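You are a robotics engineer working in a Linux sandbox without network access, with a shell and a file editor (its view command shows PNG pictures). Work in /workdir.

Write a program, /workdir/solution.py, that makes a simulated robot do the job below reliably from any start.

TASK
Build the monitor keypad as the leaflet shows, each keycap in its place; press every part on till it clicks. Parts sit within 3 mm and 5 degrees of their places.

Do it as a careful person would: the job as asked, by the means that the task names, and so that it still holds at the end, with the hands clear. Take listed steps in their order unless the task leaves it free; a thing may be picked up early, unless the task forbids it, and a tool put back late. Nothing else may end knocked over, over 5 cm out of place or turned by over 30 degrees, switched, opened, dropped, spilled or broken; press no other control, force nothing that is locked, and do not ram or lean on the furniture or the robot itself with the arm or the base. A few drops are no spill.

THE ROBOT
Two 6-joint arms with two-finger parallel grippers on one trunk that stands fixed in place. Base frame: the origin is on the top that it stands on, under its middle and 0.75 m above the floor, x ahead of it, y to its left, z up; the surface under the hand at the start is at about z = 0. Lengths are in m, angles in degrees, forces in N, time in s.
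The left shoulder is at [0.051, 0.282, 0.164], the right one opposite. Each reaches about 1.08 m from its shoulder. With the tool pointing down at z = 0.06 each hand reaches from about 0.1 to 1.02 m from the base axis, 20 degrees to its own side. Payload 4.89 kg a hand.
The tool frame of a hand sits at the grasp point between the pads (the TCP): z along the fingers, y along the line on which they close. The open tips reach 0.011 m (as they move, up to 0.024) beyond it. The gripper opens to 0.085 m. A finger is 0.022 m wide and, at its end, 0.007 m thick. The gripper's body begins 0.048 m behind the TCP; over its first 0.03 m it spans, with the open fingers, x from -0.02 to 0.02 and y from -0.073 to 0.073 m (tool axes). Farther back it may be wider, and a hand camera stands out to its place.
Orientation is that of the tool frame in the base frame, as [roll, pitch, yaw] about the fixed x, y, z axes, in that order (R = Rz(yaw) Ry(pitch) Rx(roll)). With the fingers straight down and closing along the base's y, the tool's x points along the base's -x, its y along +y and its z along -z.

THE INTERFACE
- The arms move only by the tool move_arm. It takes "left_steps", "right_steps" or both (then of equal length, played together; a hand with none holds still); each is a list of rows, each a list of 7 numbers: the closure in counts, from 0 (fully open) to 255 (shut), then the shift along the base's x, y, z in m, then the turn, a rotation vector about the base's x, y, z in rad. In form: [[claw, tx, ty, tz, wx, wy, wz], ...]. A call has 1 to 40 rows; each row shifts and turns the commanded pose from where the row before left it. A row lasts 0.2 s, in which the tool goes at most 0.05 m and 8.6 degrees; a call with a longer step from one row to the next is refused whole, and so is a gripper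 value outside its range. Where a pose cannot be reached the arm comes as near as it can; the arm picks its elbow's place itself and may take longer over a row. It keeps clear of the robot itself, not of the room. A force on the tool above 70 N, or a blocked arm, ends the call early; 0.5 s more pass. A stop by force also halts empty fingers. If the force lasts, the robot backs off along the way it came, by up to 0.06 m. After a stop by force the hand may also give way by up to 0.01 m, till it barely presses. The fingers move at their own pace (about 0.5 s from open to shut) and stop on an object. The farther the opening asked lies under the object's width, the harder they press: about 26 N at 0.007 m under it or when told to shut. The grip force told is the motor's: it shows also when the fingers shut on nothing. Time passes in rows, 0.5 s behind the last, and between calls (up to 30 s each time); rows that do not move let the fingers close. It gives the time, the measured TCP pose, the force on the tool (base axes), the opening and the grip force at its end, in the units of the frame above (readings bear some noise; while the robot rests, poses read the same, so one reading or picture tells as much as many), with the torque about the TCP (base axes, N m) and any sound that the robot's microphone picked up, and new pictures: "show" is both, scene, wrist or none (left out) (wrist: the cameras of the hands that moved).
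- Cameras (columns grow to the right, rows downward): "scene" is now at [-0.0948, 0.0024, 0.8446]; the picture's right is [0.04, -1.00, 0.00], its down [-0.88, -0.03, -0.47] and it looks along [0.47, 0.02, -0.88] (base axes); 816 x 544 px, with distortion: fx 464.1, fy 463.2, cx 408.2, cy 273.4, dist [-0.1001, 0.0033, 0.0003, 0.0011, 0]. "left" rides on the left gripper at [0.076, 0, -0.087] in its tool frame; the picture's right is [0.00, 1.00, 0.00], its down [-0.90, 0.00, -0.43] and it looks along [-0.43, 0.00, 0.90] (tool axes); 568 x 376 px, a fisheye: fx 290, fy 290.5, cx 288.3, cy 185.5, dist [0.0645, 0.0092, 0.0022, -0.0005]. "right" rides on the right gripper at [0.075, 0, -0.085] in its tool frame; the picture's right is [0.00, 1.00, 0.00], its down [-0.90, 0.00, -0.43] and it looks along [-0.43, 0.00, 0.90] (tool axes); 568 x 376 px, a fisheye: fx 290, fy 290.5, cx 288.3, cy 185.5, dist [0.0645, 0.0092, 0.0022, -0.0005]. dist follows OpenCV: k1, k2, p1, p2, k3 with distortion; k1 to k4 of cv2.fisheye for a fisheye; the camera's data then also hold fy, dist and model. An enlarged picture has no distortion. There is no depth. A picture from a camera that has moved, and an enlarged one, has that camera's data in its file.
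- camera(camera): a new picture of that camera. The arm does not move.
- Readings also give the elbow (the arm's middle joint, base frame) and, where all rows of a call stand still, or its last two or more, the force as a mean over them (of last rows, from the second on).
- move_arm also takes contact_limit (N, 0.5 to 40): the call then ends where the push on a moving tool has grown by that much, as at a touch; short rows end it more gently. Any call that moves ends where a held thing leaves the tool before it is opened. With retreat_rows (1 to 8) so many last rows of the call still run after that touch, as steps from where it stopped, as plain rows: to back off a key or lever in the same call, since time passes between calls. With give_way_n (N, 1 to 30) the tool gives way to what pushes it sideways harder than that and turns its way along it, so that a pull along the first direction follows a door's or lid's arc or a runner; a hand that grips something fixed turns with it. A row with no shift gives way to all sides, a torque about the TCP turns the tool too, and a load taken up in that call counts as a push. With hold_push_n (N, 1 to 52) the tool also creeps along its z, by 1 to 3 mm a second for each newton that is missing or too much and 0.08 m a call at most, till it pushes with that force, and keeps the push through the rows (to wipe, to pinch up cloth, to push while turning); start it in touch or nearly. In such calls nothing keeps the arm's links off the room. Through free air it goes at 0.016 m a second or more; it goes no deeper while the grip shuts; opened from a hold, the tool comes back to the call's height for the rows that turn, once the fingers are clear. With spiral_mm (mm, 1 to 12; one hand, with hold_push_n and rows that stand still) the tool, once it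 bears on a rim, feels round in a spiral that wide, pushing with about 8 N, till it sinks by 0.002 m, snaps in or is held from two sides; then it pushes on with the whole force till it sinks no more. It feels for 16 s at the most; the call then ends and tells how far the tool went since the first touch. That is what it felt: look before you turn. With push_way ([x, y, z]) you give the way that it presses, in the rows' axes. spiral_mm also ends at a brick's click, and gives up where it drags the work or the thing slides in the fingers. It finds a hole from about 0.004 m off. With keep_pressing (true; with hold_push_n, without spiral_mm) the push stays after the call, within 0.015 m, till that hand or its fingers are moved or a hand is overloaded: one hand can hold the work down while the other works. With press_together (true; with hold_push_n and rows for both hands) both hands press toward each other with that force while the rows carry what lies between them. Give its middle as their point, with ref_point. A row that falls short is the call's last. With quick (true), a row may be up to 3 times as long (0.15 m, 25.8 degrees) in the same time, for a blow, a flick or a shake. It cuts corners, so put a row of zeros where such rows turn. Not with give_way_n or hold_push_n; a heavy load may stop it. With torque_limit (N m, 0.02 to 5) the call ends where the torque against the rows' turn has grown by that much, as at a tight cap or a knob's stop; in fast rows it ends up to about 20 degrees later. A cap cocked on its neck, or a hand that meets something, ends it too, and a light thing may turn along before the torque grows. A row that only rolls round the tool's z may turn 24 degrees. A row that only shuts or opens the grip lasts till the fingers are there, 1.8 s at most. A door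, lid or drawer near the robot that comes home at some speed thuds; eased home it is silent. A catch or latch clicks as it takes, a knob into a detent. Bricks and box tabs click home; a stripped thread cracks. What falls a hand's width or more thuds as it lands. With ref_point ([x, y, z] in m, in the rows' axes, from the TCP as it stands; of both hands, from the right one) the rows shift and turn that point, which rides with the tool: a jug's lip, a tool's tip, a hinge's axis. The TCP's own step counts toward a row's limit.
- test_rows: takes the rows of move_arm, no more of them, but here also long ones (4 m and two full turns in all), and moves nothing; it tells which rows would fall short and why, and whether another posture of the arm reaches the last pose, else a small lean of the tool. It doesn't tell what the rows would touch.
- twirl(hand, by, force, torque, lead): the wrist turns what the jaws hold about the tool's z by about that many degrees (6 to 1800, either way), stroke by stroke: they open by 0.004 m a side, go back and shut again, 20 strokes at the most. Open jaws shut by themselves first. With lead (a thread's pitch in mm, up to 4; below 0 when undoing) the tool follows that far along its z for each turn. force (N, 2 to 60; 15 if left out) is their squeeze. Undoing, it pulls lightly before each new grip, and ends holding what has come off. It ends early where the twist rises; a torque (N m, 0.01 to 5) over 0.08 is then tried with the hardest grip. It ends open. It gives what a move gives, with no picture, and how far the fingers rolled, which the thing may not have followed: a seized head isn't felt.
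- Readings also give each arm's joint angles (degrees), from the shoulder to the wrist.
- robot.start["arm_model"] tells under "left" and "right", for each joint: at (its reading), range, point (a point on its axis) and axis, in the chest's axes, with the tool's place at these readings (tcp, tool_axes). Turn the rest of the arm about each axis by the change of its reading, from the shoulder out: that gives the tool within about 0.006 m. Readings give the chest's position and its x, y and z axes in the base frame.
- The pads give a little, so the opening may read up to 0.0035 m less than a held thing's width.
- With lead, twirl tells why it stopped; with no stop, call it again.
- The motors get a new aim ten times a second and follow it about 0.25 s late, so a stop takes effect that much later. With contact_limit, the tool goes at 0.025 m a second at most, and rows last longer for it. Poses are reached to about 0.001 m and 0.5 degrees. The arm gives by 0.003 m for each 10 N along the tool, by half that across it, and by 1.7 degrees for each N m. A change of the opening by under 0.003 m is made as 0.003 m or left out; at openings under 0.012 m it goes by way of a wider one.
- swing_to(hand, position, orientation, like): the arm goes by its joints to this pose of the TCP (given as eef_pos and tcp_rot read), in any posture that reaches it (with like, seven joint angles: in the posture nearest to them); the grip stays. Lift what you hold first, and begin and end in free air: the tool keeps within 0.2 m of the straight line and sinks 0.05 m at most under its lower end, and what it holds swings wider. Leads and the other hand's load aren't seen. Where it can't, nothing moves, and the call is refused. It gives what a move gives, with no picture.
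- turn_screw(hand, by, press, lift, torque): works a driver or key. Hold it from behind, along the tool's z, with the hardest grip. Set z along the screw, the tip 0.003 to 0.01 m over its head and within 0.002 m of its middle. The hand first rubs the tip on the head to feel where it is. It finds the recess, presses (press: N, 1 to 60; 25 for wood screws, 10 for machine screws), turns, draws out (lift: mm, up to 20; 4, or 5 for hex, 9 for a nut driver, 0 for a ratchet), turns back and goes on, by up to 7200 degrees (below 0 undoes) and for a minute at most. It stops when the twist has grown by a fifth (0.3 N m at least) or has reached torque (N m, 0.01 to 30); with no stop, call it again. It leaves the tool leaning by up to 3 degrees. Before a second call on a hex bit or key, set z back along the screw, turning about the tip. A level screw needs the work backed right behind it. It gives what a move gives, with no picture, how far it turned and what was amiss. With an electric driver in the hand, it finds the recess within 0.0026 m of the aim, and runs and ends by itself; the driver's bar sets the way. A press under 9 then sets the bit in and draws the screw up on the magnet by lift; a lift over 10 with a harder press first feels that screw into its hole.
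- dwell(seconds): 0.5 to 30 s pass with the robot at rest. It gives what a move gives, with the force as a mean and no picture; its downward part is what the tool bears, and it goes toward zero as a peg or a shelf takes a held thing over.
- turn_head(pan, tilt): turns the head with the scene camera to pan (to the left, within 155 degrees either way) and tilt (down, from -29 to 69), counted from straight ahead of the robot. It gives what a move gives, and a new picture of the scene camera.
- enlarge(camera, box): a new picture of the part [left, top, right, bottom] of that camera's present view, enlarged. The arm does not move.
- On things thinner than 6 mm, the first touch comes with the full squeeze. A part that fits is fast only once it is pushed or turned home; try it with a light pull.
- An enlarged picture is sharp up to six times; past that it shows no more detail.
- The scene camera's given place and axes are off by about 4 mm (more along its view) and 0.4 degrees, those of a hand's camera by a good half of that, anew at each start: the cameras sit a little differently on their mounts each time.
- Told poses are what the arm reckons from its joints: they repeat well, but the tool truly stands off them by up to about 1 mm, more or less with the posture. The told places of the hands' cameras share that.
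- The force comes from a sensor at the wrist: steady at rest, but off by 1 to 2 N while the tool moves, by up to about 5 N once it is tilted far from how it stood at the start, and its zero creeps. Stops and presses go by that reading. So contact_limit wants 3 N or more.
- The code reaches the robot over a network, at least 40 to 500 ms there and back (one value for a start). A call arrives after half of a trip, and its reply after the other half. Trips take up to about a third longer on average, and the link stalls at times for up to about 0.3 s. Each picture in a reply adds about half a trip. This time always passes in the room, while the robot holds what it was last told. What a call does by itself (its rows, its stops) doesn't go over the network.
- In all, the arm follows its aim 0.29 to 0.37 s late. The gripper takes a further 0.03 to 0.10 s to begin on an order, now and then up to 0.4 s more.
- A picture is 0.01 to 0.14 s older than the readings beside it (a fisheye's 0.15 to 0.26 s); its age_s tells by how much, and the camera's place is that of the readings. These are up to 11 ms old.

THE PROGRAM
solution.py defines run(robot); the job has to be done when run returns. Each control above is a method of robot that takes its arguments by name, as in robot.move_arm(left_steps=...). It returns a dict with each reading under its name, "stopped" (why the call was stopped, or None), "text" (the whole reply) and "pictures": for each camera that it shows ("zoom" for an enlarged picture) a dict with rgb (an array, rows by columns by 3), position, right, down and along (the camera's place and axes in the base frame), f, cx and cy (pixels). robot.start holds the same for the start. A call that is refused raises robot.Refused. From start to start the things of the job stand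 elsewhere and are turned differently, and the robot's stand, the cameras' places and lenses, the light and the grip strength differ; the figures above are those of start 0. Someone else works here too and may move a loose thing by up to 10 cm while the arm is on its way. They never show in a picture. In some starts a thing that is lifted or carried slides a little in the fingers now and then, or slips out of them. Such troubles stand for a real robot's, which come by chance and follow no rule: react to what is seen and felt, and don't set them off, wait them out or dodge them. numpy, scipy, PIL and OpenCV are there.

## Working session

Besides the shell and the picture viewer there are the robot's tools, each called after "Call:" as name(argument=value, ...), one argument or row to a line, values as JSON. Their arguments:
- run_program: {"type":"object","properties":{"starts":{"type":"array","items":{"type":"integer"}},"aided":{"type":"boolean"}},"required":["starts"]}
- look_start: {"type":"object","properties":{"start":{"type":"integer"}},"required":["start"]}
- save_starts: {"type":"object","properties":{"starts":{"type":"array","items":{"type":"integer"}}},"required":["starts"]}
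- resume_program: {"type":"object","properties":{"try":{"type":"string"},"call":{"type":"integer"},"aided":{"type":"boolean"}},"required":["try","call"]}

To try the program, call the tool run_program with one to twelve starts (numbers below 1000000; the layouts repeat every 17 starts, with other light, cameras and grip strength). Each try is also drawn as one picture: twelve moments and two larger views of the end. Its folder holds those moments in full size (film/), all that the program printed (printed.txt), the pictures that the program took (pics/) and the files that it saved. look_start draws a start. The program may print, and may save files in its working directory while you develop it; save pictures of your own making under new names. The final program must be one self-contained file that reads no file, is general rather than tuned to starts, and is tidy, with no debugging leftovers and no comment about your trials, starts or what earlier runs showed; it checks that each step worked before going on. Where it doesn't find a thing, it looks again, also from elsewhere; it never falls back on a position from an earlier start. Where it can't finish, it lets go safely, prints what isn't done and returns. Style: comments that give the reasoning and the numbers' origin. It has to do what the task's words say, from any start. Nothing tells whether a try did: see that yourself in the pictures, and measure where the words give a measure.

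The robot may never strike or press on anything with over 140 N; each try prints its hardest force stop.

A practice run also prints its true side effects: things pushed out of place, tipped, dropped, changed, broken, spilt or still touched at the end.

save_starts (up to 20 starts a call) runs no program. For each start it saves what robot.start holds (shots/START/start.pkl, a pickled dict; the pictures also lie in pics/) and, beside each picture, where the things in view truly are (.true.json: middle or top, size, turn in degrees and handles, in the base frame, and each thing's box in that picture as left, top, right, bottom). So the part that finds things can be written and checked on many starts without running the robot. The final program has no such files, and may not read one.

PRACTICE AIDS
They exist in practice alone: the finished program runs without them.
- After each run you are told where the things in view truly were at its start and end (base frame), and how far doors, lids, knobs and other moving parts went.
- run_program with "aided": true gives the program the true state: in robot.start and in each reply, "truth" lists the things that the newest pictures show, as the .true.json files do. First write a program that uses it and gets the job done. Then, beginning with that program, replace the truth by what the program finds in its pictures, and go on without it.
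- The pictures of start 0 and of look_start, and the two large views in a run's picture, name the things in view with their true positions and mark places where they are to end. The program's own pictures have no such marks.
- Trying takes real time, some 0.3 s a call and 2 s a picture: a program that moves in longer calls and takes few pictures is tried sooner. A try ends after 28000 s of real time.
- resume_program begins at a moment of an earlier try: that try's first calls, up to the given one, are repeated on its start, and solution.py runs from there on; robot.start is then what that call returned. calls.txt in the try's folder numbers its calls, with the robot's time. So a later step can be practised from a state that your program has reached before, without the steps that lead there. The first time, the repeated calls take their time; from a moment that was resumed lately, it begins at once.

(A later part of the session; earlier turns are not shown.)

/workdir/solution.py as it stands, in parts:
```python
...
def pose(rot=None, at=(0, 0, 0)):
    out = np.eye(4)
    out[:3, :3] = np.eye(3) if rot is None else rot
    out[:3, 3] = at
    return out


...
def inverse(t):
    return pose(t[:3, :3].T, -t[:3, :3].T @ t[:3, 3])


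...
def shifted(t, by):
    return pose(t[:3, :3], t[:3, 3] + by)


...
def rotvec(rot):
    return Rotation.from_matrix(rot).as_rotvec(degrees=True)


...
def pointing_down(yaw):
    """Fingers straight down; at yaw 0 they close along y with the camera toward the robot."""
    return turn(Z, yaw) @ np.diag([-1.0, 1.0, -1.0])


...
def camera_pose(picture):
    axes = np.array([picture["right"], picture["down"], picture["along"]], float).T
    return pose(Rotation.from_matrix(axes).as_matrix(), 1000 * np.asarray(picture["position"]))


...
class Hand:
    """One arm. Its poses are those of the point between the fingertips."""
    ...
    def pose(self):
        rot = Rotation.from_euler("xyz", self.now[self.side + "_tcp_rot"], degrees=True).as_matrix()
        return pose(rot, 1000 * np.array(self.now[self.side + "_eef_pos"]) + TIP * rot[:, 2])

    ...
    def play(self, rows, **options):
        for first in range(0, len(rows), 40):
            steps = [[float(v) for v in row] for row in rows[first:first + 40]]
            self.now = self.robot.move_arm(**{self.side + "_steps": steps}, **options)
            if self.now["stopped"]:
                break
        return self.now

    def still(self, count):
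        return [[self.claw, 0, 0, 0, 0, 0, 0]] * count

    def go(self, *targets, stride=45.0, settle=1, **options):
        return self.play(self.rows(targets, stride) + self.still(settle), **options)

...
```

Call:
run_program(
  starts=[17,2],
  aided=true,
)

```text
start 17: the program crashed; ended at 0 s after 0 calls; force stops 0; side effects: none; picture: runs/010_start17/film.png
truly, at the start (base frame, m): black key switch middle [0.472, 0.247, 0.015], turned 97.0 degrees; black key switch middle [0.477, 0.101, 0.015], turned -78.0 degrees; black key switch middle [0.229, 0.026, 0.015], turned -125.0 degrees; black key switch middle [0.291, 0.17, 0.015], turned 18.0 degrees; yellow keycap middle [0.253, -0.217, 0.012], turned -117.0 degrees; blue keycap middle [0.425, -0.115, 0.012], turned 30.0 degrees; green keycap middle [0.428, -0.25, 0.012], turned -95.0 degrees; red keycap middle [0.301, -0.136, 0.012], turned -76.0 degrees; blue display module middle [0.24, 0.117, 0.015], turned -38.0 degrees; black volume knob middle [0.304, -0.295, 0.015], turned -38.0 degrees; leaflet middle [0.6, 0.009, 0.133], turned -89.0 degrees; bezel clips carton middle [0.638, 0.345, 0.021], turned -96.0 degrees; feet carton middle [0.638, -0.435, 0.025], turned -83.0 degrees; yellow cloth middle [0.354, 0.422, 0.022], its own corners [[0.244, 0.391, 0.001], [0.368, 0.385, 0.001], [0.398, 0.502, 0.001], [0.325, 0.368, 0.022]], 18% lying open; hinges carton middle [0.628, 0.465, 0.026], turned -93.0 degrees; ribbons carton middle [0.618, -0.555, 0.025], turned -88.0 degrees
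truly, at the end (base frame, m): black key switch middle [0.472, 0.247, 0.015], turned 97.0 degrees; black key switch middle [0.477, 0.101, 0.015], turned -78.0 degrees; black key switch middle [0.229, 0.026, 0.015], turned -125.0 degrees; black key switch middle [0.291, 0.17, 0.015], turned 18.0 degrees; yellow keycap middle [0.253, -0.217, 0.012], turned -117.0 degrees; blue keycap middle [0.425, -0.115, 0.012], turned 30.0 degrees; green keycap middle [0.428, -0.25, 0.012], turned -95.0 degrees; red keycap middle [0.301, -0.136, 0.012], turned -76.0 degrees; blue display module middle [0.24, 0.117, 0.015], turned -38.0 degrees; black volume knob middle [0.304, -0.295, 0.015], turned -38.0 degrees; leaflet middle [0.6, 0.009, 0.133], turned -89.0 degrees; bezel clips carton middle [0.638, 0.345, 0.021], turned -96.0 degrees; feet carton middle [0.638, -0.435, 0.025], turned -83.0 degrees; yellow cloth middle [0.354, 0.422, 0.022], its own corners [[0.244, 0.391, 0.001], [0.368, 0.385, 0.001], [0.398, 0.502, 0.001], [0.325, 0.368, 0.022]], 18% lying open; hinges carton middle [0.628, 0.465, 0.026], turned -93.0 degrees; ribbons carton middle [0.618, -0.555, 0.025], turned -88.0 degrees
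Traceback (most recent call last):
  File "solution.py", line 676, in run
    H,T0=setup(robot)
         ~~~~~^^^^^^^
  File "solution.py", line 586, in setup
    cs=[t for t in robot.start['truth'] if 'case' in t['name']][0]['centre']
       ~~~~~~~~~~~~~~~~~~~~~~~~~~~~~~~~~~~~~~~~~~~~~~~~~~~~~~~~^^^
IndexError: list index out of range

start 2: the program ran to its end; ended at 1042 s after 715 calls; force stops 0; side effects: none; picture: runs/010_start2/film.png
truly, at the start (base frame, m): black key switch middle [0.53, 0.251, 0.015], turned -11.0 degrees; black key switch middle [0.45, 0.052, 0.015], turned -171.0 degrees; black key switch middle [0.229, 0.175, 0.015], turned 8.0 degrees; black key switch middle [0.469, 0.111, 0.015], turned 2.0 degrees; yellow keycap middle [0.292, -0.229, 0.012], turned -17.0 degrees; blue keycap middle [0.458, 0.013, 0.012], turned 19.0 degrees; green keycap middle [0.512, -0.263, 0.012], turned -42.0 degrees; red keycap middle [0.425, -0.096, 0.012], turned -48.0 degrees; blue display module middle [0.234, -0.13, 0.015], turned -133.0 degrees; black volume knob middle [0.332, -0.308, 0.015], turned 137.0 degrees; leaflet middle [0.646, -0.005, 0.133], turned -90.0 degrees; feet carton middle [0.688, -0.435, 0.025], turned -83.0 degrees; ribbons carton middle [0.668, -0.555, 0.025], turned -88.0 degrees; grey keypad case middle [0.378, -0.005, 0.022], turned -90.0 degrees; green kit board middle [0.378, -0.005, 0.008], turned -90.0 degrees; bezel clips carton middle [0.688, 0.345, 0.021], turned -96.0 degrees
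truly, at the end (base frame, m): black key switch middle [0.38, 0.016, 0.024], turned -90.0 degrees; black key switch middle [0.38, -0.005, 0.033], turned 90.0 degrees; black key switch middle [0.38, -0.023, 0.027], turned 90.0 degrees; black key switch middle [0.38, -0.042, 0.024], turned 90.0 degrees; yellow keycap middle [0.38, 0.016, 0.033], turned -90.0 degrees; blue keycap middle [0.475, -0.063, 0.012], turned 20.0 degrees; green keycap middle [0.38, -0.023, 0.036], turned 89.0 degrees; red keycap middle [0.426, -0.096, 0.012], turned -48.0 degrees; blue display module middle [0.38, 0.05, 0.027], turned 91.0 degrees; black volume knob middle [0.38, -0.069, 0.035], turned -127.0 degrees; grey keypad case middle [0.38, -0.006, 0.022], turned -90.0 degrees; green kit board middle [0.38, -0.006, 0.008], turned -90.0 degrees; leaflet middle [0.646, -0.005, 0.133], turned -90.0 degrees; yellow cloth middle [0.404, 0.422, 0.022], its own corners [[0.294, 0.391, 0.001], [0.417, 0.385, 0.001], [0.448, 0.503, 0.001], [0.375, 0.368, 0.022]], 18% lying open; bezel clips carton middle [0.688, 0.345, 0.021], turned -96.0 degrees; hinges carton middle [0.678, 0.465, 0.026], turned -93.0 degrees
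,-1) 1.3:10(-2,-2) 1.2:10(-2,1) 0.9:11(-1,0) 0.6:12(1,-2) 0.5:12(-2,-0) 0.0:14(-0,-1) -0.5:12(-0,-1) -1.4:14(-2,-1) -2.3:13(-1,-1) -2.4:13(-0,-1) -2.6:14(0,-1)
   unloaded z 28.8 [2.1 2.5 0.5]
   truth black key switch [0.38, 0.016, 0.024] 0 [0.016, 0.032]
   truth yellow keycap [0.38, 0.016, 0.034] 0 [0.029, 0.039]
   press 3.2:0(-0,0) 2.1:-0(0,0) 1.1:0(1,0) 1.1:0(1,0) 0.2:0(1,-0) 0.2:0(1,-0) -0.8:0(1,-0) -2.1:0(0,0) -2.0:0(0,0) -2.7:1(1,1) -2.7:1(1,1) -2.8:3(1,0) -2.9:5(0,0) -2.9:5(1,0) -3.0:8(-0,-0) -3.0:8(0,0) -3.0:10(-1,-1) -3.0:10(-1,-1) -3.1:12(1,1) -3.1:12(1,1) -3.5:13(-1,-1) -4.2:13(-0,1) SNAP
   unloaded z 37.5 [0.2 1.6 1.2]
   truth black key switch [0.38, 0.016, 0.024] 0 [0.015, 0.032]
   truth yellow keycap [0.38, 0.016, 0.033] 0 [0.028, 0.038]
green h -1.5 side 0 -> z 6.9 f 1.0 y err -0.45 w [17.9 21.3 17.9]
   in hand [-2.8   0.    0.18] [-2.02 -0.24 -1.05] 0.65 rot(tool) [ 2.37  3.07 -0.13] w 17.9 drift [-0.02 -0.18 -0.43]
   case moved [0.49 0.38 0.01] 0.97
   align [[-0.2, -0.2, -2.7], [0.8, -0.3, 0.6], [-0.2, -0.1, -0.4], [-0.2, -0.4, 0.5], [-0.2, 0.9, -0.5], [-0.3, -0.3, -0.4], [0.7, -0.2, 0.8], [-0.2, -0.4, -0.3]]
   press 4.6:0(1,0) 4.6:-0(1,-0) 3.6:0(0,-0) 2.7:0(-0,0) 2.7:0(-0,1) 2.6:3(-1,-0) 2.6:2(-0,0) 1.6:3(-0,-1) 1.3:5(-1,-1) 1.3:5(-1,-1) 1.1:8(-2,-2) 1.1:8(-1,-2) 1.1:8(-1,1) 0.9:10(-2,1) 0.6:12(-2,1) 0.5:12(-2,0) 0.4:12(1,0) -0.8:13(-1,0) SNAP
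   unloaded z 30.0 [1.7 3.9 1. ]
   truth black key switch [0.38, -0.022, 0.027] 0 [0.019, 0.035]
   truth green keycap [0.38, -0.022, 0.036] 0 [0.031, 0.041]
knob h 3 side 0 -> z 10.1 f 0.2 y err 0.17 w [19.6 22.7 19.6]
   in hand [-3.    0.    3.07] [-3.4  -0.35  3.01] 0.57 rot(tool) [-0.12 -1.28 -0.03] w 19.6 drift [ 0.33 -0.53 -0.39]
   case moved [ 0.43 -0.13  0.01] 1.00
   align [[-0.6, -0.0, -2.5], [-0.4, -0.2, 0.8], [0.6, -0.2, -0.4], [-0.4, 0.7, -0.6], [-0.5, -0.1, 0.7], [0.7, -0.3, -0.1], [-0.3, -0.2, -0.1], [-0.3, -0.2, -0.1]]
   press 10.6:-0(0,0) 10.7:-0(0,0) 10.1:2(0,0) 10.1:3(0,-0) 10.1:3(-0,-0) 10.1:6(-0,-1) 10.1:8(-1,-1) 10.1:8(-1,-2) 10.1:11(-2,-2) 10.1:11(-2,-2) 10.0:14(-2,-3) 8.3:12(1,-4) 7.5:11(1,1) 7.1:10(1,2) 6.6:11(0,2) 6.6:14(0,2) 6.5:14(0,2) 4.8:12(-2,2) 4.8:12(-1,2) 4.7:14(0,1) 4.7:14(-0,1) 4.6:17(0,1) 4.5:20(-1,0) 4.3:20(-1,1) 4.1:20(-1,0) 3.7:22(-1,0) 3.3:22(-1,0) 3.0:22(-1,-0) 0.8:19(-1,1) 0.6:18(-0,1) -0.2:18(-0,0) -1.4:16(-0,1) -2.3:16(-0,4) -3.4:15(-1,1) SNAP
   unloaded z 26.7 [2.5 3.7 1.4]
   truth black volume knob [0.38, -0.069, 0.035] 0 [0.027, 0.043]
```

```bash
cd /workdir && cat runs/010_start2/printed.txt | head -78 | cut -c1-620
```

```text
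left [-0.31  1.95  3.69 -0.06 -0.19 -0.05 -0.83  0.74 -0.    0.   -0.   -0.13] 0.13805427715891636
settle [[-0.2, -0.0, -0.2], [-0.1, -0.1, -0.2], [-0.1, -0.1, -0.2], [-0.1, -0.1, -0.2], [-0.1, -0.1, -0.2]]
settle [[0.9, 0.2, 0.1], [0.6, 0.0, -0.1], [0.6, 0.0, 0.0], [0.6, 0.0, 0.0], [0.6, 0.0, 0.0]]
settle [[-0.6, -0.6, -0.7], [-0.6, -0.5, -0.7], [-0.6, -0.5, -0.7], [-0.6, -0.5, -0.7], [-0.6, -0.5, -0.7]]
switch h 6.5 side 0 -> z 14.4 f 0.1 y err 0.75 w [15.7 18.5 15.7]
   in hand [0.28 0.   7.39] [0.17 0.14 7.08] 0.53 rot(tool) [-1.42  0.94 -0.57] w 15.7 drift [0.71 2.02 0.16]
   case moved [-0.08 -0.04  0.02] 1.00
   align [[-0.4, 0.3, -2.8], [0.4, -0.9, 0.2], [-0.4, 0.6, 0.3], [-0.4, 0.5, 0.3], [0.6, -0.7, -0.8], [-0.1, 0.4, 0.4], [-0.1, 0.3, 0.3], [-0.4, -0.7, -0.8]]
   press 6.6:0(0,0) 5.8:1(-0,-0) 5.8:1(-0,-0) 5.7:4(-1,0) 5.7:6(-1,1) 5.7:6(-1,0) 5.7:9(-2,1) 5.7:9(-1,1) 5.7:12(-2,1) 5.6:13(-0,1) 5.6:13(-0,1) 3.7:10(-1,-3) 3.2:12(-3,-1) 3.2:13(-1,-1) 3.2:12(-0,-1) 2.8:14(-1,-1) 2.8:14(-0,-1) 2.6:15(-1,-1) -0.2:11(0,-2) SNAP
   unloaded z 26.4 [ 3.6 -4.7 -0.4]
   truth black key switch [0.378, 0.018, 0.027] 0 [0.019, 0.035]
switch h 6.5 side 0 -> z 13.3 f 0.1 y err -0.72 w [15.7 18.5 15.7]
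   in hand [0.6  0.   7.38] [ 0.74 -0.07  6.88] 0.51 rot(tool) [-0.91  0.76 -0.2 ] w 15.7 drift [ 0.2   1.96 -0.11]
   case moved [0.4  0.71 0.02] 1.00
   align [[0.9, 0.3, -2.0], [-0.3, -0.7, -0.1], [-0.3, 0.4, 0.0], [-0.3, 0.4, 0.0], [0.5, -0.7, 0.0], [-0.3, 0.3, 0.2], [-0.3, 0.3, 0.2], [0.9, 0.1, 0.1]]
   press 7.0:-0(0,-0) 7.0:-0(1,-0) 5.7:0(1,-1) 5.3:2(0,-1) 5.3:2(0,-0) 5.3:3(0,-0) 5.3:6(-0,-0) 5.3:8(-1,0)
   unloaded z 31.7 [ 1.1 -1.   0.9]
   truth black key switch [0.378, -0.002, 0.03] 22 [0.02, 0.041]
   press 2.7:-0(-0,0) 2.4:2(0,-0) 2.4:3(-0,0) 2.4:3(-0,0) 2.2:5(-1,0) 2.0:8(-1,1) 2.0:8(-1,1) 2.0:10(-2,2) 2.0:10(-1,2) 2.0:13(0,2) 2.0:13(0,2) 2.0:15(-0,-1) 1.9:18(-1,2) 1.9:18(-1,-1) 1.9:20(-1,-0) 1.9:20(-1,-0) 1.9:22(-2,0) 1.8:22(-2,0) 1.8:25(-2,0) 1.7:28(-3,1) 1.7:27(-1,1) 1.7:30(-1,1) 1.6:29(-1,1) 1.6:32(-2,2)
   unloaded z 38.4 [-0.1 -0.8  1.5]
   truth black key switch [0.378, -0.003, 0.03] 14 [0.02, 0.04]
switch h 6.5 side 0 -> z 13.7 f -0.2 y err -0.48 w [15.7 18.5 15.7]
   in hand [0.6  0.   6.69] [ 0.61 -0.16  6.2 ] 0.55 rot(tool) [-0.54  0.86 -0.26] w 15.7 drift [ 1.73 -0.72 -0.21]
   case moved [ 0.07 -0.24  0.01] 1.00
   align [[-0.4, 0.0, -2.3], [-0.4, 0.1, -0.5], [1.4, -0.5, 0.2], [1.4, -0.4, 0.2], [1.0, -0.3, 0.2], [0.8, -0.4, 0.1], [0.6, -0.3, 0.1], [0.5, -0.2, 0.1]]
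   press 7.0:-0(-0,-0) 7.0:2(-1,0) 7.0:2(-1,0) 6.9:4(1,1) 6.9:4(1,1) 6.8:7(0,1) 6.7:7(1,1) 6.6:9(-1,-1) 6.2:11(-1,-1) 6.2:11(-1,-1) 6.0:12(-1,-1) 5.9:14(-1,-0) 5.9:14(-1,-0) 5.7:16(-2,-0) 5.6:16(-2,-0) 5.5:19(-2,0) 5.5:18(0,-0) 4.5:18(-2,0) 4.4:19(-2,0) 4.3:21(-3,0) 4.2:21(-0,0) 3.8:23(-0,0) 3.7:23(-1,0) 3.5:26(-1,1)
   unloaded z 29.8 [-10.5   0.2   1.9]
   truth black key switch [0.38, -0.022, 0.032] 1 [0.024, 0.04]
   press 3.1:1(-1,-0) 3.1:1(-1,0) 2.5:3(0,-0) 2.5:3(0,-1) 2.1:5(-0,-0) 2.1:5(-0,-0) -0.5:1(-1,-1) SNAP
   unloaded z 35.5 [ 0.9 -0.2  1. ]
   truth black key switch [0.38, -0.022, 0.028] 3 [0.019, 0.036]
switch h 6.5 side 0 -> z 13.7 f -0.1 y err -0.35 w [15.7 18.5 15.7]
   in hand [-0.51  0.    6.58] [-0.27 -0.13  5.79] 0.54 rot(tool) [-0.38  0.75 -0.23] w 15.7 drift [ 1.64 -0.26 -0.43]
   case moved [ 1.17 -1.03  0.01] 1.00
   align [[-0.3, -0.3, -1.8], [0.6, -0.1, -0.2], [0.5, -0.1, -0.2], [0.5, -0.1, -0.2], [0.3, -0.1, -0.2], [0.3, -0.1, -0.2], [0.2, -0.2, 0.0], [0.2, -0.2, 0.0]]
   press 7.0:1(-0,0) 6.9:3(-1,1) 6.9:3(-1,1) 6.3:4(-2,-1) 5.8:5(-2,2) 5.0:4(0,-1) 4.8:6(-2,2) 4.8:6(-2,-1) 4.4:7(0,-2) 3.7:8(-2,2) 3.6:8(0,-1) 3.6:8(0,-1) 3.5:10(0,-1) 3.3:12(-0,-0) 3.3:12(-0,-0) 3.0:15(-1,0) 3.0:14(-1,0) 2.9:15(-1,0) 2.6:18(-2,1) 2.6:18(-2,1) 2.4:20(-2,1) 2.4:20(-2,1) 0.4:17(1,-0) SNAP
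   unloaded z 25.4 [ 1.  -0.3  0.7]
   truth black key switch [0.38, -0.042, 0.028] 1 [0.02, 0.036]
   press 2.1:-0(0,0) 1.2:0(0,0) 1.2:0(0,0) 0.5:1(0,-0) 0.4:3(0,0) 0.4:3(0,0) 0.3:5(0,1) 0.3:5(0,0) 0.2:8(-0,1) 0.2:8(-0,1) 0.1:10(-0,0) 0.1:9(-0,0) -0.2:12(-1,1) -0.8:12(-1,2) -0.8:12(-1,2) -1.3:14(-1,0) -1.3:14(-1,1) -2.2:14(-0,-0) -2.8:13(-0,-1) -3.6:14(-0,-1) -4.2:14(-0,2) -4.3:15(-0,0) -4.4:18(-3,0) -4.4:18(-1,-0) -4.5:20(-1,0) -4.5:20(-1,0) -4.6:22(-2,1) -4.6:22(-2,1) -4.6:25(-2,1) -4.7:27(-3,2) -4.7:27(-0,1) -4.7:29(-0,2) -4.7:29(-1,2) -4.7:31(-1,2)
   unloaded z 31.5 [ 0.7 -1.1  0.3]
   truth black key switch [0.38, -0.042, 0.024] 0 [0.015, 0.032]
display h 7 side 0 -> z 13.9 f -0.2 y err -0.87 w [16.5 19.9 16. ]
   in hand [-0.31  0.    6.56] [-0.6   0.79  5.83] 0.73 rot(tool) [-0.25 -0.09 -0.4 ] w 16.0 drift [ 0.29  1.93 -0.21]
   case moved [ 0.73 -0.81  0.01] 1.00
   align [[0.2, -0.1, -2.7], [0.1, -0.2, 0.3], [0.4, -0.1, -0.5], [-0.8, 0.2, 0.6], [0.2, -0.1, -0.4], [0.2, -0.1, -0.4], [0.1, -0.1, 0.5], [0.4, 0.6, -0.7]]
   press 6.4:0(0,-0) 5.5:1(0,0) 5.5:3(-0,0) 5.5:3(0,0) 5.4:6(-1,0) 5.4:6(-0,0) 5.4:8(-1,1) 5.4:10(0,1) 5.4:10(0,1) 5.4:13(-0,1) 5.4:15(-1,-1) 5.4:15(-1,-1) 5.4:18(-1,-1) 5.4:18(-1,-1) 5.3:21(-2,2) 5.3:21(-2,-0) 5.2:23(-2,0) 5.1:26(-3,1)
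   unloaded z 30.7 [ 1.1 -0.7  0.1]
   truth blue display module [0.381, 0.05, 0.031] 15 [0.019, 0.043]
   press 2.8:0(0,-0) 2.5:3(-1,0) 2.5:5(0,-0) 2.5:5(0,0) -0.2:1(-1,0) SNAP
   unloaded z 34.2 [ 0.7 -0.4  0.8]
   truth blue display module [0.38, 0.05, 0.027] 0 [0.019, 0.034]
right [-0.16  0.53 -1.06  0.26 -0.09 -0.05  1.63  2.73 -0.   -0.   -0.   -0.31] 0.17290269444802805
yellow h -1.5 side 1.5 -> z 6.9 f 1.1 y err -1.84 w [18.5 22.4 17.9]
   in hand [0.24 0.   0.09] [ 0.52 -0.23 -1.23] 0.69 rot(tool) [1.74 2.19 0.26] w 17.9 drift [ 0.29  0.52 -0.06]
yellow h -1.5 side -1.5 -> z 6.9 f 1.5 y err 1.48 w [18.5 22.4 18.5]
   in hand [0.2  0.   0.09] [-0.71 -0.17 -1.87] 0.62 rot(tool) [-4.37  0.63  0.76] w 18.5 drift [ 0.26  0.51 -0.17]
yellow h -1.5 side 1 -> z 7.0 f 1.5 y err -1.08 w [17.9 21.3 17.9 21.3 17.9]
   in hand [0.19 0.   0.29] [ 0.07 -0.34  0.15] 0.65 rot(tool) [-0.67  2.75  0.4 ] w 17.9 drift [ 0.19  0.08 -0.38]
yellow h -1.5 side -1 -> z 7.0 f 0.8 y err 0.84 w [17.9 21.3 18.5 22.4 18.5]
   in hand [0.46 0.   0.19] [ 0.27  0.08 -1.77] 0.63 rot(tool) [-8.1   1.03  0.38] w 18.5 drift [ 0.63 -0.07 -0.29]
yellow h -1.5 side 0.5 -> z 6.9 f 1.3 y err -0.30 w [17.9 21.3 17.9]
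   in hand [-0.16  0.    0.09] [-0.4  -0.01 -0.33] 0.70 rot(tool) [-6.06  1.94  0.33] w 17.9 drift [ 0.17  0.15 -0.19]
yellow h -1.5 side -0.5 -> z 7.0 f 0.5 y err 0.92 w [17.9 21.3 17.9]
   in hand [-0.28  0.    0.19] [-0.55 -0.02 -0.37] 0.71 rot(tool) [-5.97  1.94  0.69] w 17.9 drift [ 0.25  0.52 -0.62]
yellow h -1.5 side 0 -> z 6.6 f 0.7 y err -0.17 w [17.9 21.3 17.9]
   in hand [ 1.68  0.   -0.01] [ 2.26 -0.04 -1.12] 0.69 rot(tool) [-1.53  2.76 -0.23] w 17.9 drift [ 0.61  0.28 -0.22]
   case moved [-0.33 -0.07  0.01] 0.94
   align [[0.4, 0.2, -2.0], [-0.8, 0.2, -0.0], [0.4, 0.3, -0.1], [0.3, -1.0, 0.2], [-0.6, -0.0, -0.0], [0.5, 0.1, 0.2], [0.5, 0.1, 0.2], [-0.8, 0.1, -1.1]]
   press 4.1:-0(-1,-0) 4.2:-0(-0,-0) 3.2:0(-0,-0) 2.1:0(-0,-0) 2.1:-0(0,-0) 1.8:2(0,-0) 1.7:3(-0,-0) 1.7:5(-1,-1) 1.7:5(-1,-1) 1.4:8(-1,-1) 1.4:7(-1,-1) 1.3:10(-2,-2) 1.2:10(-2,1) 0.9:11(-1,0) 0.6:12(1,-2) 0.5:12(-2,-0) 0.0:14(-0,-1) -0.5:12(-0,-1) -1.4:14(-2,-1) -2.3:13(-1,-1) -2.4:13(-0,-1) -2.6:14(0,-1)
   unloaded z 28.8 [2.1 2.5 0.5]
   truth black key switch [0.38, 0.016, 0.024] 0 [0.016, 0.032]
   truth yellow keycap [0.38, 0.016, 0.034] 0 [0.029, 0.039]
   press 3.2:0(-0,0) 2.1:-0(0,0) 1.1:0(1,0) 1.1:0(1,0) 0.2:0(1,-0) 0.2:0(1,-0) -0.8:0(1,-0) -2.1:0(0,0) -2.0:0(0,0) -2.7:1(1,1) -2.7:1(1,1) -2.8:3(1,0) -2.9:5(0,0) -2.9:5(1,0) -3.0:8(-0,-0) -3.0:8(0,0) -3.0:10(-1,-1) -3.0:10(-1,-1) -3.1:12(1,1) -3.1:12(1,1) -3.5:13(-1,-1) -4.2:13(-0,1) SNAP
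   unloaded z 37.5 [0.2 1.6 1.2]
   truth black key switch [0.38, 0.016, 0.024] 0 [0.015, 0.032]
   truth yellow keycap [0.38, 0.016, 0.033] 0 [0.028, 0.038]
green h -1.5 side 0 -> z 6.9 f 1.0 y err -0.45 w [17.9 21.3 17.9]
   in hand [-2.8   0.    0.18] [-2.02 -0.24 -1.05] 0.65 rot(tool) [ 2.37  3.07 -0.13] w 17.9 drift [-0.02 -0.18 -0.43]
```

```bash
cd /workdir && cat > dev/e8.py <<'EOF'
def nudge(h,d,still=1,**k): h.play([[h.claw,*(np.array(d)/1000),0,0,0]]+h.still(still),**k)
def run(robot):
    H={s:Hand(robot,s) for s in('left','right')}
    for h in H.values():
        p=h.pose; p[2,3]=336; h.go(p,pose(pointing_down(0),(450,360*h.sign,336)))
    for h in H.values():
        print(h.side,'start',h.camera[:3,3],rotvec(h.camera[:3,:3]))
        for at,yaw in(((350,250,170),0),((350,250,170),-90),((350,250,170),90),((330,0,80),0),((330,0,80),-90),((330,0,80),90),((450,-100,80),0),((220,100,80),0)):
            h.go(pose(pointing_down(yaw*h.sign),np.array(at)*[1,h.sign,1]),settle=3)
            r=robot.enlarge(camera=h.side,box=[200,150,300,216]); c=camera_pose(r['pictures']['zoom']); rel=inverse(h.pose)@c
            print(at,yaw,'tool',rel[:3,3]-h.camera[:3,3],rotvec(rel[:3,:3]@h.camera[:3,:3].T),'base',c[:3,3]-(h.pose@h.camera)[:3,3])
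        print([k for k in r],{k:v for k,v in r['pictures']['zoom'].items() if k!='rgb'})
        for yaw in(-90,90):
            G=pose(pointing_down(yaw*h.sign),(330,0,70)); h.go(shifted(G,[40,40,30]),shifted(G,12*Z)); o=[h.pose[:3,3]-shifted(G,12*Z)[:3,3]]
            for z in(10.5,9,7.5,6,4.5,3,1.5,0):
                T=shifted(G,z*Z); nudge(h,T[:3,3]-h.pose[:3,3]); o.append(h.pose[:3,3]-T[:3,3])
            print('steps',np.round(o,1).tolist(),rotvec(h.pose[:3,:3]@G[:3,:3].T))
            o=[]
            for d in([0,0,-1.2],[0.3,0,-1.2],[0,0.3,-1.2],[-0.3,0,1.2],[0,-.3,1.2],[0.2,0.2,-3],[-.2,-.2,3],[0,0,-.5],[0,0,-.3],[0,0,-.3]):
                p=h.pose; nudge(h,d); o.append(h.pose[:3,3]-p[:3,3]-d)
            print('open',np.round(o,1).tolist())
        h.go(pose(pointing_down(0),(350,250*h.sign,176)),pose(pointing_down(0),(450,360*h.sign,336)))
EOF
cat src/*.py dev/x0.py dev/e8.py > solution.py && python3 -c "import solution"
```

```text
(no output)
```

Call:
run_program(
  starts=[2],
  aided=true,
)

```text
start 2: the program ran to its end; ended at 201 s after 112 calls; force stops 0; side effects: none; picture: runs/011_start2/film.png
truly, at the start (base frame, m): black key switch middle [0.53, 0.251, 0.015], turned -11.0 degrees; black key switch middle [0.45, 0.052, 0.015], turned -171.0 degrees; black key switch middle [0.229, 0.175, 0.015], turned 8.0 degrees; black key switch middle [0.469, 0.111, 0.015], turned 2.0 degrees; yellow keycap middle [0.292, -0.229, 0.012], turned -17.0 degrees; blue keycap middle [0.458, 0.013, 0.012], turned 19.0 degrees; green keycap middle [0.512, -0.263, 0.012], turned -42.0 degrees; red keycap middle [0.425, -0.096, 0.012], turned -48.0 degrees; blue display module middle [0.234, -0.13, 0.015], turned -133.0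 degrees; black volume knob middle [0.332, -0.308, 0.015], turned 137.0 degrees; leaflet middle [0.646, -0.005, 0.133], turned -90.0 degrees; feet carton middle [0.688, -0.435, 0.025], turned -83.0 degrees; ribbons carton middle [0.668, -0.555, 0.025], turned -88.0 degrees; grey keypad case middle [0.378, -0.005, 0.022], turned -90.0 degrees; green kit board middle [0.378, -0.005, 0.008], turned -90.0 degrees; bezel clips carton middle [0.688, 0.345, 0.021], turned -96.0 degrees
truly, at the end (base frame, m): black key switch middle [0.53, 0.251, 0.015], turned -11.0 degrees; black key switch middle [0.45, 0.052, 0.015], turned -171.0 degrees; black key switch middle [0.229, 0.175, 0.015], turned 8.0 degrees; black key switch middle [0.469, 0.111, 0.015], turned 2.0 degrees; yellow keycap middle [0.292, -0.229, 0.012], turned -17.0 degrees; blue keycap middle [0.458, 0.013, 0.012], turned 19.0 degrees; green keycap middle [0.512, -0.263, 0.012], turned -42.0 degrees; red keycap middle [0.425, -0.096, 0.012], turned -48.0 degrees; blue display module middle [0.234, -0.13, 0.015], turned -133.0 degrees; black volume knob middle [0.332, -0.308, 0.015], turned 137.0 degrees; yellow cloth middle [0.404, 0.422, 0.022], its own corners [[0.294, 0.391, 0.001], [0.417, 0.385, 0.001], [0.448, 0.503, 0.001], [0.375, 0.368, 0.022]], 18% lying open; bezel clips carton middle [0.688, 0.345, 0.021], turned -96.0 degrees; hinges carton middle [0.678, 0.465, 0.026], turned -93.0 degrees; feet carton middle [0.688, -0.435, 0.025], turned -83.0 degrees; ribbons carton middle [0.668, -0.555, 0.025], turned -88.0 degrees
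 -0.4], [-0.0, -0.6, 0.2], [0.2, 0.6, -0.2], [0.1, -0.6, 0.2], [0.1, 0.3, -0.3], [-0.0, 0.3, 0.1], [-0.3, -0.7, 0.5], [-0.0, 0.4, 0.1]] [-0.2  0.  -0.2]
open [[-0.3, 0.0, 0.2], [0.1, 0.0, -0.9], [-0.2, -0.4, 0.1], [0.4, -0.1, -0.3], [-0.1, 0.6, 1.0], [-0.1, -0.2, -0.5], [0.1, 0.0, 0.2], [-0.3, -0.1, -0.6], [0.0, 0.0, 0.4], [0.0, 0.0, 0.2]]
steps [[0.7, -1.0, -0.5], [1.1, 0.2, 0.0], [-1.0, 0.7, 0.4], [-0.3, -0.7, -0.2], [0.9, 0.3, 0.3], [-0.1, 0.6, -0.6], [-0.1, -1.0, -0.1], [-0.3, 0.3, 0.6], [-0.0, 0.2, 0.0]] [-0.1  0.  -0.3]
open [[-0.2, -0.2, 0.2], [0.7, 0.1, 0.1], [-0.1, -0.3, -0.7], [0.2, -0.1, -0.3], [0.0, 0.4, 0.7], [-0.2, -0.1, -0.2], [0.3, 0.0, -0.1], [0.0, 0.1, 0.4], [0.0, -0.4, -0.6], [0.0, 0.0, 0.4]]
right start [  75.5   -0.1 -111.1] [-20.01 -20.09  88.46]
(350, 250, 170) 0 tool [-0.3 -0.1  0.4] [ 0.01 -0.01  0.01] base [ 0.3 -0.1 -0.4]
(350, 250, 170) -90 tool [ 0.1  -0.11  0.4 ] [0.03 0.08 0.02] base [ 0.11 -0.1  -0.4 ]
(350, 250, 170) 90 tool [0.15 0.58 0.37] [-0.11  0.05  0.02] base [ 0.58  0.15 -0.37]
(330, 0, 80) 0 tool [ 0.05 -0.35  0.43] [-0.02 -0.06  0.05] base [-0.05 -0.35 -0.43]
(330, 0, 80) -90 tool [0.1  0.12 0.4 ] [ 0.04  0.15 -0.01] base [-0.12 -0.1  -0.4 ]
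(330, 0, 80) 90 tool [ 0.2   0.24 -0.  ] [-0.13 -0.   -0.06] base [ 0.24  0.2  -0.  ]
(450, -100, 80) 0 tool [-0.05  0.18  0.29] [ 0.07 -0.02 -0.02] base [ 0.05  0.18 -0.29]
(220, 100, 80) 0 tool [0.05 0.23 0.37] [0.04 0.01 0.  ] base [-0.05  0.23 -0.37]
['stopped', 'text', '5.53 times; it has an f, cx and cy of its own', 'truth', 'pictures'] {'position': array([ 0.14, -0.1 ,  0.19]), 'right': array([ 0.,  1., -0.]), 'down': array([0.9 , 0.  , 0.43]), 'along': array([ 0.43, -0.  , -0.9 ]), 'f': 1603.2, 'cx': 502.6, 'cy': 298.1, 'age_s': 0.204}
steps [[0.9, 0.2, 0.8], [-0.4, 0.2, -0.1], [0.4, 0.2, -0.4], [0.3, -0.8, 0.1], [-0.8, 0.4, 0.5], [0.3, 0.1, -0.3], [0.3, 0.2, 0.3], [-0.8, -0.5, -0.3], [0.3, 0.2, -0.1]] [0.2 0.1 0.1]
open [[0.0, 0.0, 0.4], [0.8, 0.0, -0.8], [-0.2, -0.3, 0.2], [-0.7, 0.1, -0.1], [0.0, 0.4, 0.5], [0.0, -0.5, -0.2], [0.1, 0.4, -0.1], [0.0, 0.1, 0.4], [0.0, 0.1, -0.5], [0.0, 0.0, 0.3]]
steps [[-0.5, -0.7, 0.0], [-0.6, -0.4, 0.5], [0.7, 0.5, -0.1], [-0.6, -0.3, -0.6], [0.5, 0.5, -0.3], [0.4, -0.5, 0.3], [-0.4, 0.6, -0.3], [-0.5, -0.5, 0.3], [0.6, 0.4, -0.3]] [-0.   0.4  0.3]
open [[0.0, 0.0, -0.1], [-0.6, 0.0, 0.4], [0.2, -0.3, 0.1], [0.3, 0.0, -0.4], [0.0, 0.5, -0.0], [-0.2, -0.1, 0.6], [0.1, -1.0, 0.1], [0.0, 0.1, -0.8], [-0.0, 0.0, 0.3], [0.0, 0.0, 0.3]]
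```

```bash
cd /workdir && cat runs/011_start2/printed.txt | cut -c1-420
```

```text
left start [  74.7     0.77 -110.8 ] [-20.04 -20.14  88.46]
(350, 250, 170) 0 tool [ 0.2 -0.2 -0.1] [ 0.    0.03 -0.01] base [-0.2 -0.2  0.1]
(350, 250, 170) -90 tool [ 1.79  0.35 -0.  ] [-0.14  0.08 -0.  ] base [0.33 1.79 0.  ]
(350, 250, 170) 90 tool [ 0.24 -1.69 -0.03] [ 0.04  0.18 -0.02] base [ 1.69 -0.25  0.03]
(330, 0, 80) 0 tool [ 0.01  0.   -0.08] [ 0.    0.02 -0.04] base [-0.01  0.    0.08]
(330, 0, 80) -90 tool [ 1.94  0.18 -0.03] [-0.15  0.06 -0.07] base [0.17 1.94 0.03]
(330, 0, 80) 90 tool [ 0.04 -1.59 -0.1 ] [0.05 0.19 0.02] base [ 1.59 -0.05  0.09]
(450, -100, 80) 0 tool [-0.4   0.11  0.21] [ 0.03  0.   -0.07] base [ 0.4   0.11 -0.22]
(220, 100, 80) 0 tool [-0.15 -0.31  0.07] [-0.03  0.04  0.02] base [ 0.16 -0.31 -0.07]
['stopped', 'text', '5.53 times; it has an f, cx and cy of its own', 'truth', 'pictures'] {'position': array([0.15, 0.1 , 0.19]), 'right': array([-0.,  1., -0.]), 'down': array([0.9 , 0.  , 0.43]), 'along': array([ 0.43, -0.  , -0.9 ]), 'f': 1603.2, 'cx': 502.6, 'cy': 298.1, 'age_s': 0.232}
steps [[-0.1, -0.5, 0.5], [0.3, 0.6, -0.4], [-0.0, -0.6, 0.2], [0.2, 0.6, -0.2], [0.1, -0.6, 0.2], [0.1, 0.3, -0.3], [-0.0, 0.3, 0.1], [-0.3, -0.7, 0.5], [-0.0, 0.4, 0.1]] [-0.2  0.  -0.2]
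open [[-0.3, 0.0, 0.2], [0.1, 0.0, -0.9], [-0.2, -0.4, 0.1], [0.4, -0.1, -0.3], [-0.1, 0.6, 1.0], [-0.1, -0.2, -0.5], [0.1, 0.0, 0.2], [-0.3, -0.1, -0.6], [0.0, 0.0, 0.4], [0.0, 0.0, 0.2]]
steps [[0.7, -1.0, -0.5], [1.1, 0.2, 0.0], [-1.0, 0.7, 0.4], [-0.3, -0.7, -0.2], [0.9, 0.3, 0.3], [-0.1, 0.6, -0.6], [-0.1, -1.0, -0.1], [-0.3, 0.3, 0.6], [-0.0, 0.2, 0.0]] [-0.1  0.  -0.3]
open [[-0.2, -0.2, 0.2], [0.7, 0.1, 0.1], [-0.1, -0.3, -0.7], [0.2, -0.1, -0.3], [0.0, 0.4, 0.7], [-0.2, -0.1, -0.2], [0.3, 0.0, -0.1], [0.0, 0.1, 0.4], [0.0, -0.4, -0.6], [0.0, 0.0, 0.4]]
right start [  75.5   -0.1 -111.1] [-20.01 -20.09  88.46]
(350, 250, 170) 0 tool [-0.3 -0.1  0.4] [ 0.01 -0.01  0.01] base [ 0.3 -0.1 -0.4]
(350, 250, 170) -90 tool [ 0.1  -0.11  0.4 ] [0.03 0.08 0.02] base [ 0.11 -0.1  -0.4 ]
(350, 250, 170) 90 tool [0.15 0.58 0.37] [-0.11  0.05  0.02] base [ 0.58  0.15 -0.37]
(330, 0, 80) 0 tool [ 0.05 -0.35  0.43] [-0.02 -0.06  0.05] base [-0.05 -0.35 -0.43]
(330, 0, 80) -90 tool [0.1  0.12 0.4 ] [ 0.04  0.15 -0.01] base [-0.12 -0.1  -0.4 ]
(330, 0, 80) 90 tool [ 0.2   0.24 -0.  ] [-0.13 -0.   -0.06] base [ 0.24  0.2  -0.  ]
(450, -100, 80) 0 tool [-0.05  0.18  0.29] [ 0.07 -0.02 -0.02] base [ 0.05  0.18 -0.29]
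(220, 100, 80) 0 tool [0.05 0.23 0.37] [0.04 0.01 0.  ] base [-0.05  0.23 -0.37]
['stopped', 'text', '5.53 times; it has an f, cx and cy of its own', 'truth', 'pictures'] {'position': array([ 0.14, -0.1 ,  0.19]), 'right': array([ 0.,  1., -0.]), 'down': array([0.9 , 0.  , 0.43]), 'along': array([ 0.43, -0.  , -0.9 ]), 'f': 1603.2, 'cx': 502.6, 'cy': 298.1, 'age_s': 0.204}
steps [[0.9, 0.2, 0.8], [-0.4, 0.2, -0.1], [0.4, 0.2, -0.4], [0.3, -0.8, 0.1], [-0.8, 0.4, 0.5], [0.3, 0.1, -0.3], [0.3, 0.2, 0.3], [-0.8, -0.5, -0.3], [0.3, 0.2, -0.1]] [0.2 0.1 0.1]
open [[0.0, 0.0, 0.4], [0.8, 0.0, -0.8], [-0.2, -0.3, 0.2], [-0.7, 0.1, -0.1], [0.0, 0.4, 0.5], [0.0, -0.5, -0.2], [0.1, 0.4, -0.1], [0.0, 0.1, 0.4], [0.0, 0.1, -0.5], [0.0, 0.0, 0.3]]
steps [[-0.5, -0.7, 0.0], [-0.6, -0.4, 0.5], [0.7, 0.5, -0.1], [-0.6, -0.3, -0.6], [0.5, 0.5, -0.3], [0.4, -0.5, 0.3], [-0.4, 0.6, -0.3], [-0.5, -0.5, 0.3], [0.6, 0.4, -0.3]] [-0.   0.4  0.3]
open [[0.0, 0.0, -0.1], [-0.6, 0.0, 0.4], [0.2, -0.3, 0.1], [0.3, 0.0, -0.4], [0.0, 0.5, -0.0], [-0.2, -0.1, 0.6], [0.1, -1.0, 0.1], [0.0, 0.1, -0.8], [-0.0, 0.0, 0.3], [0.0, 0.0, 0.3]]
```

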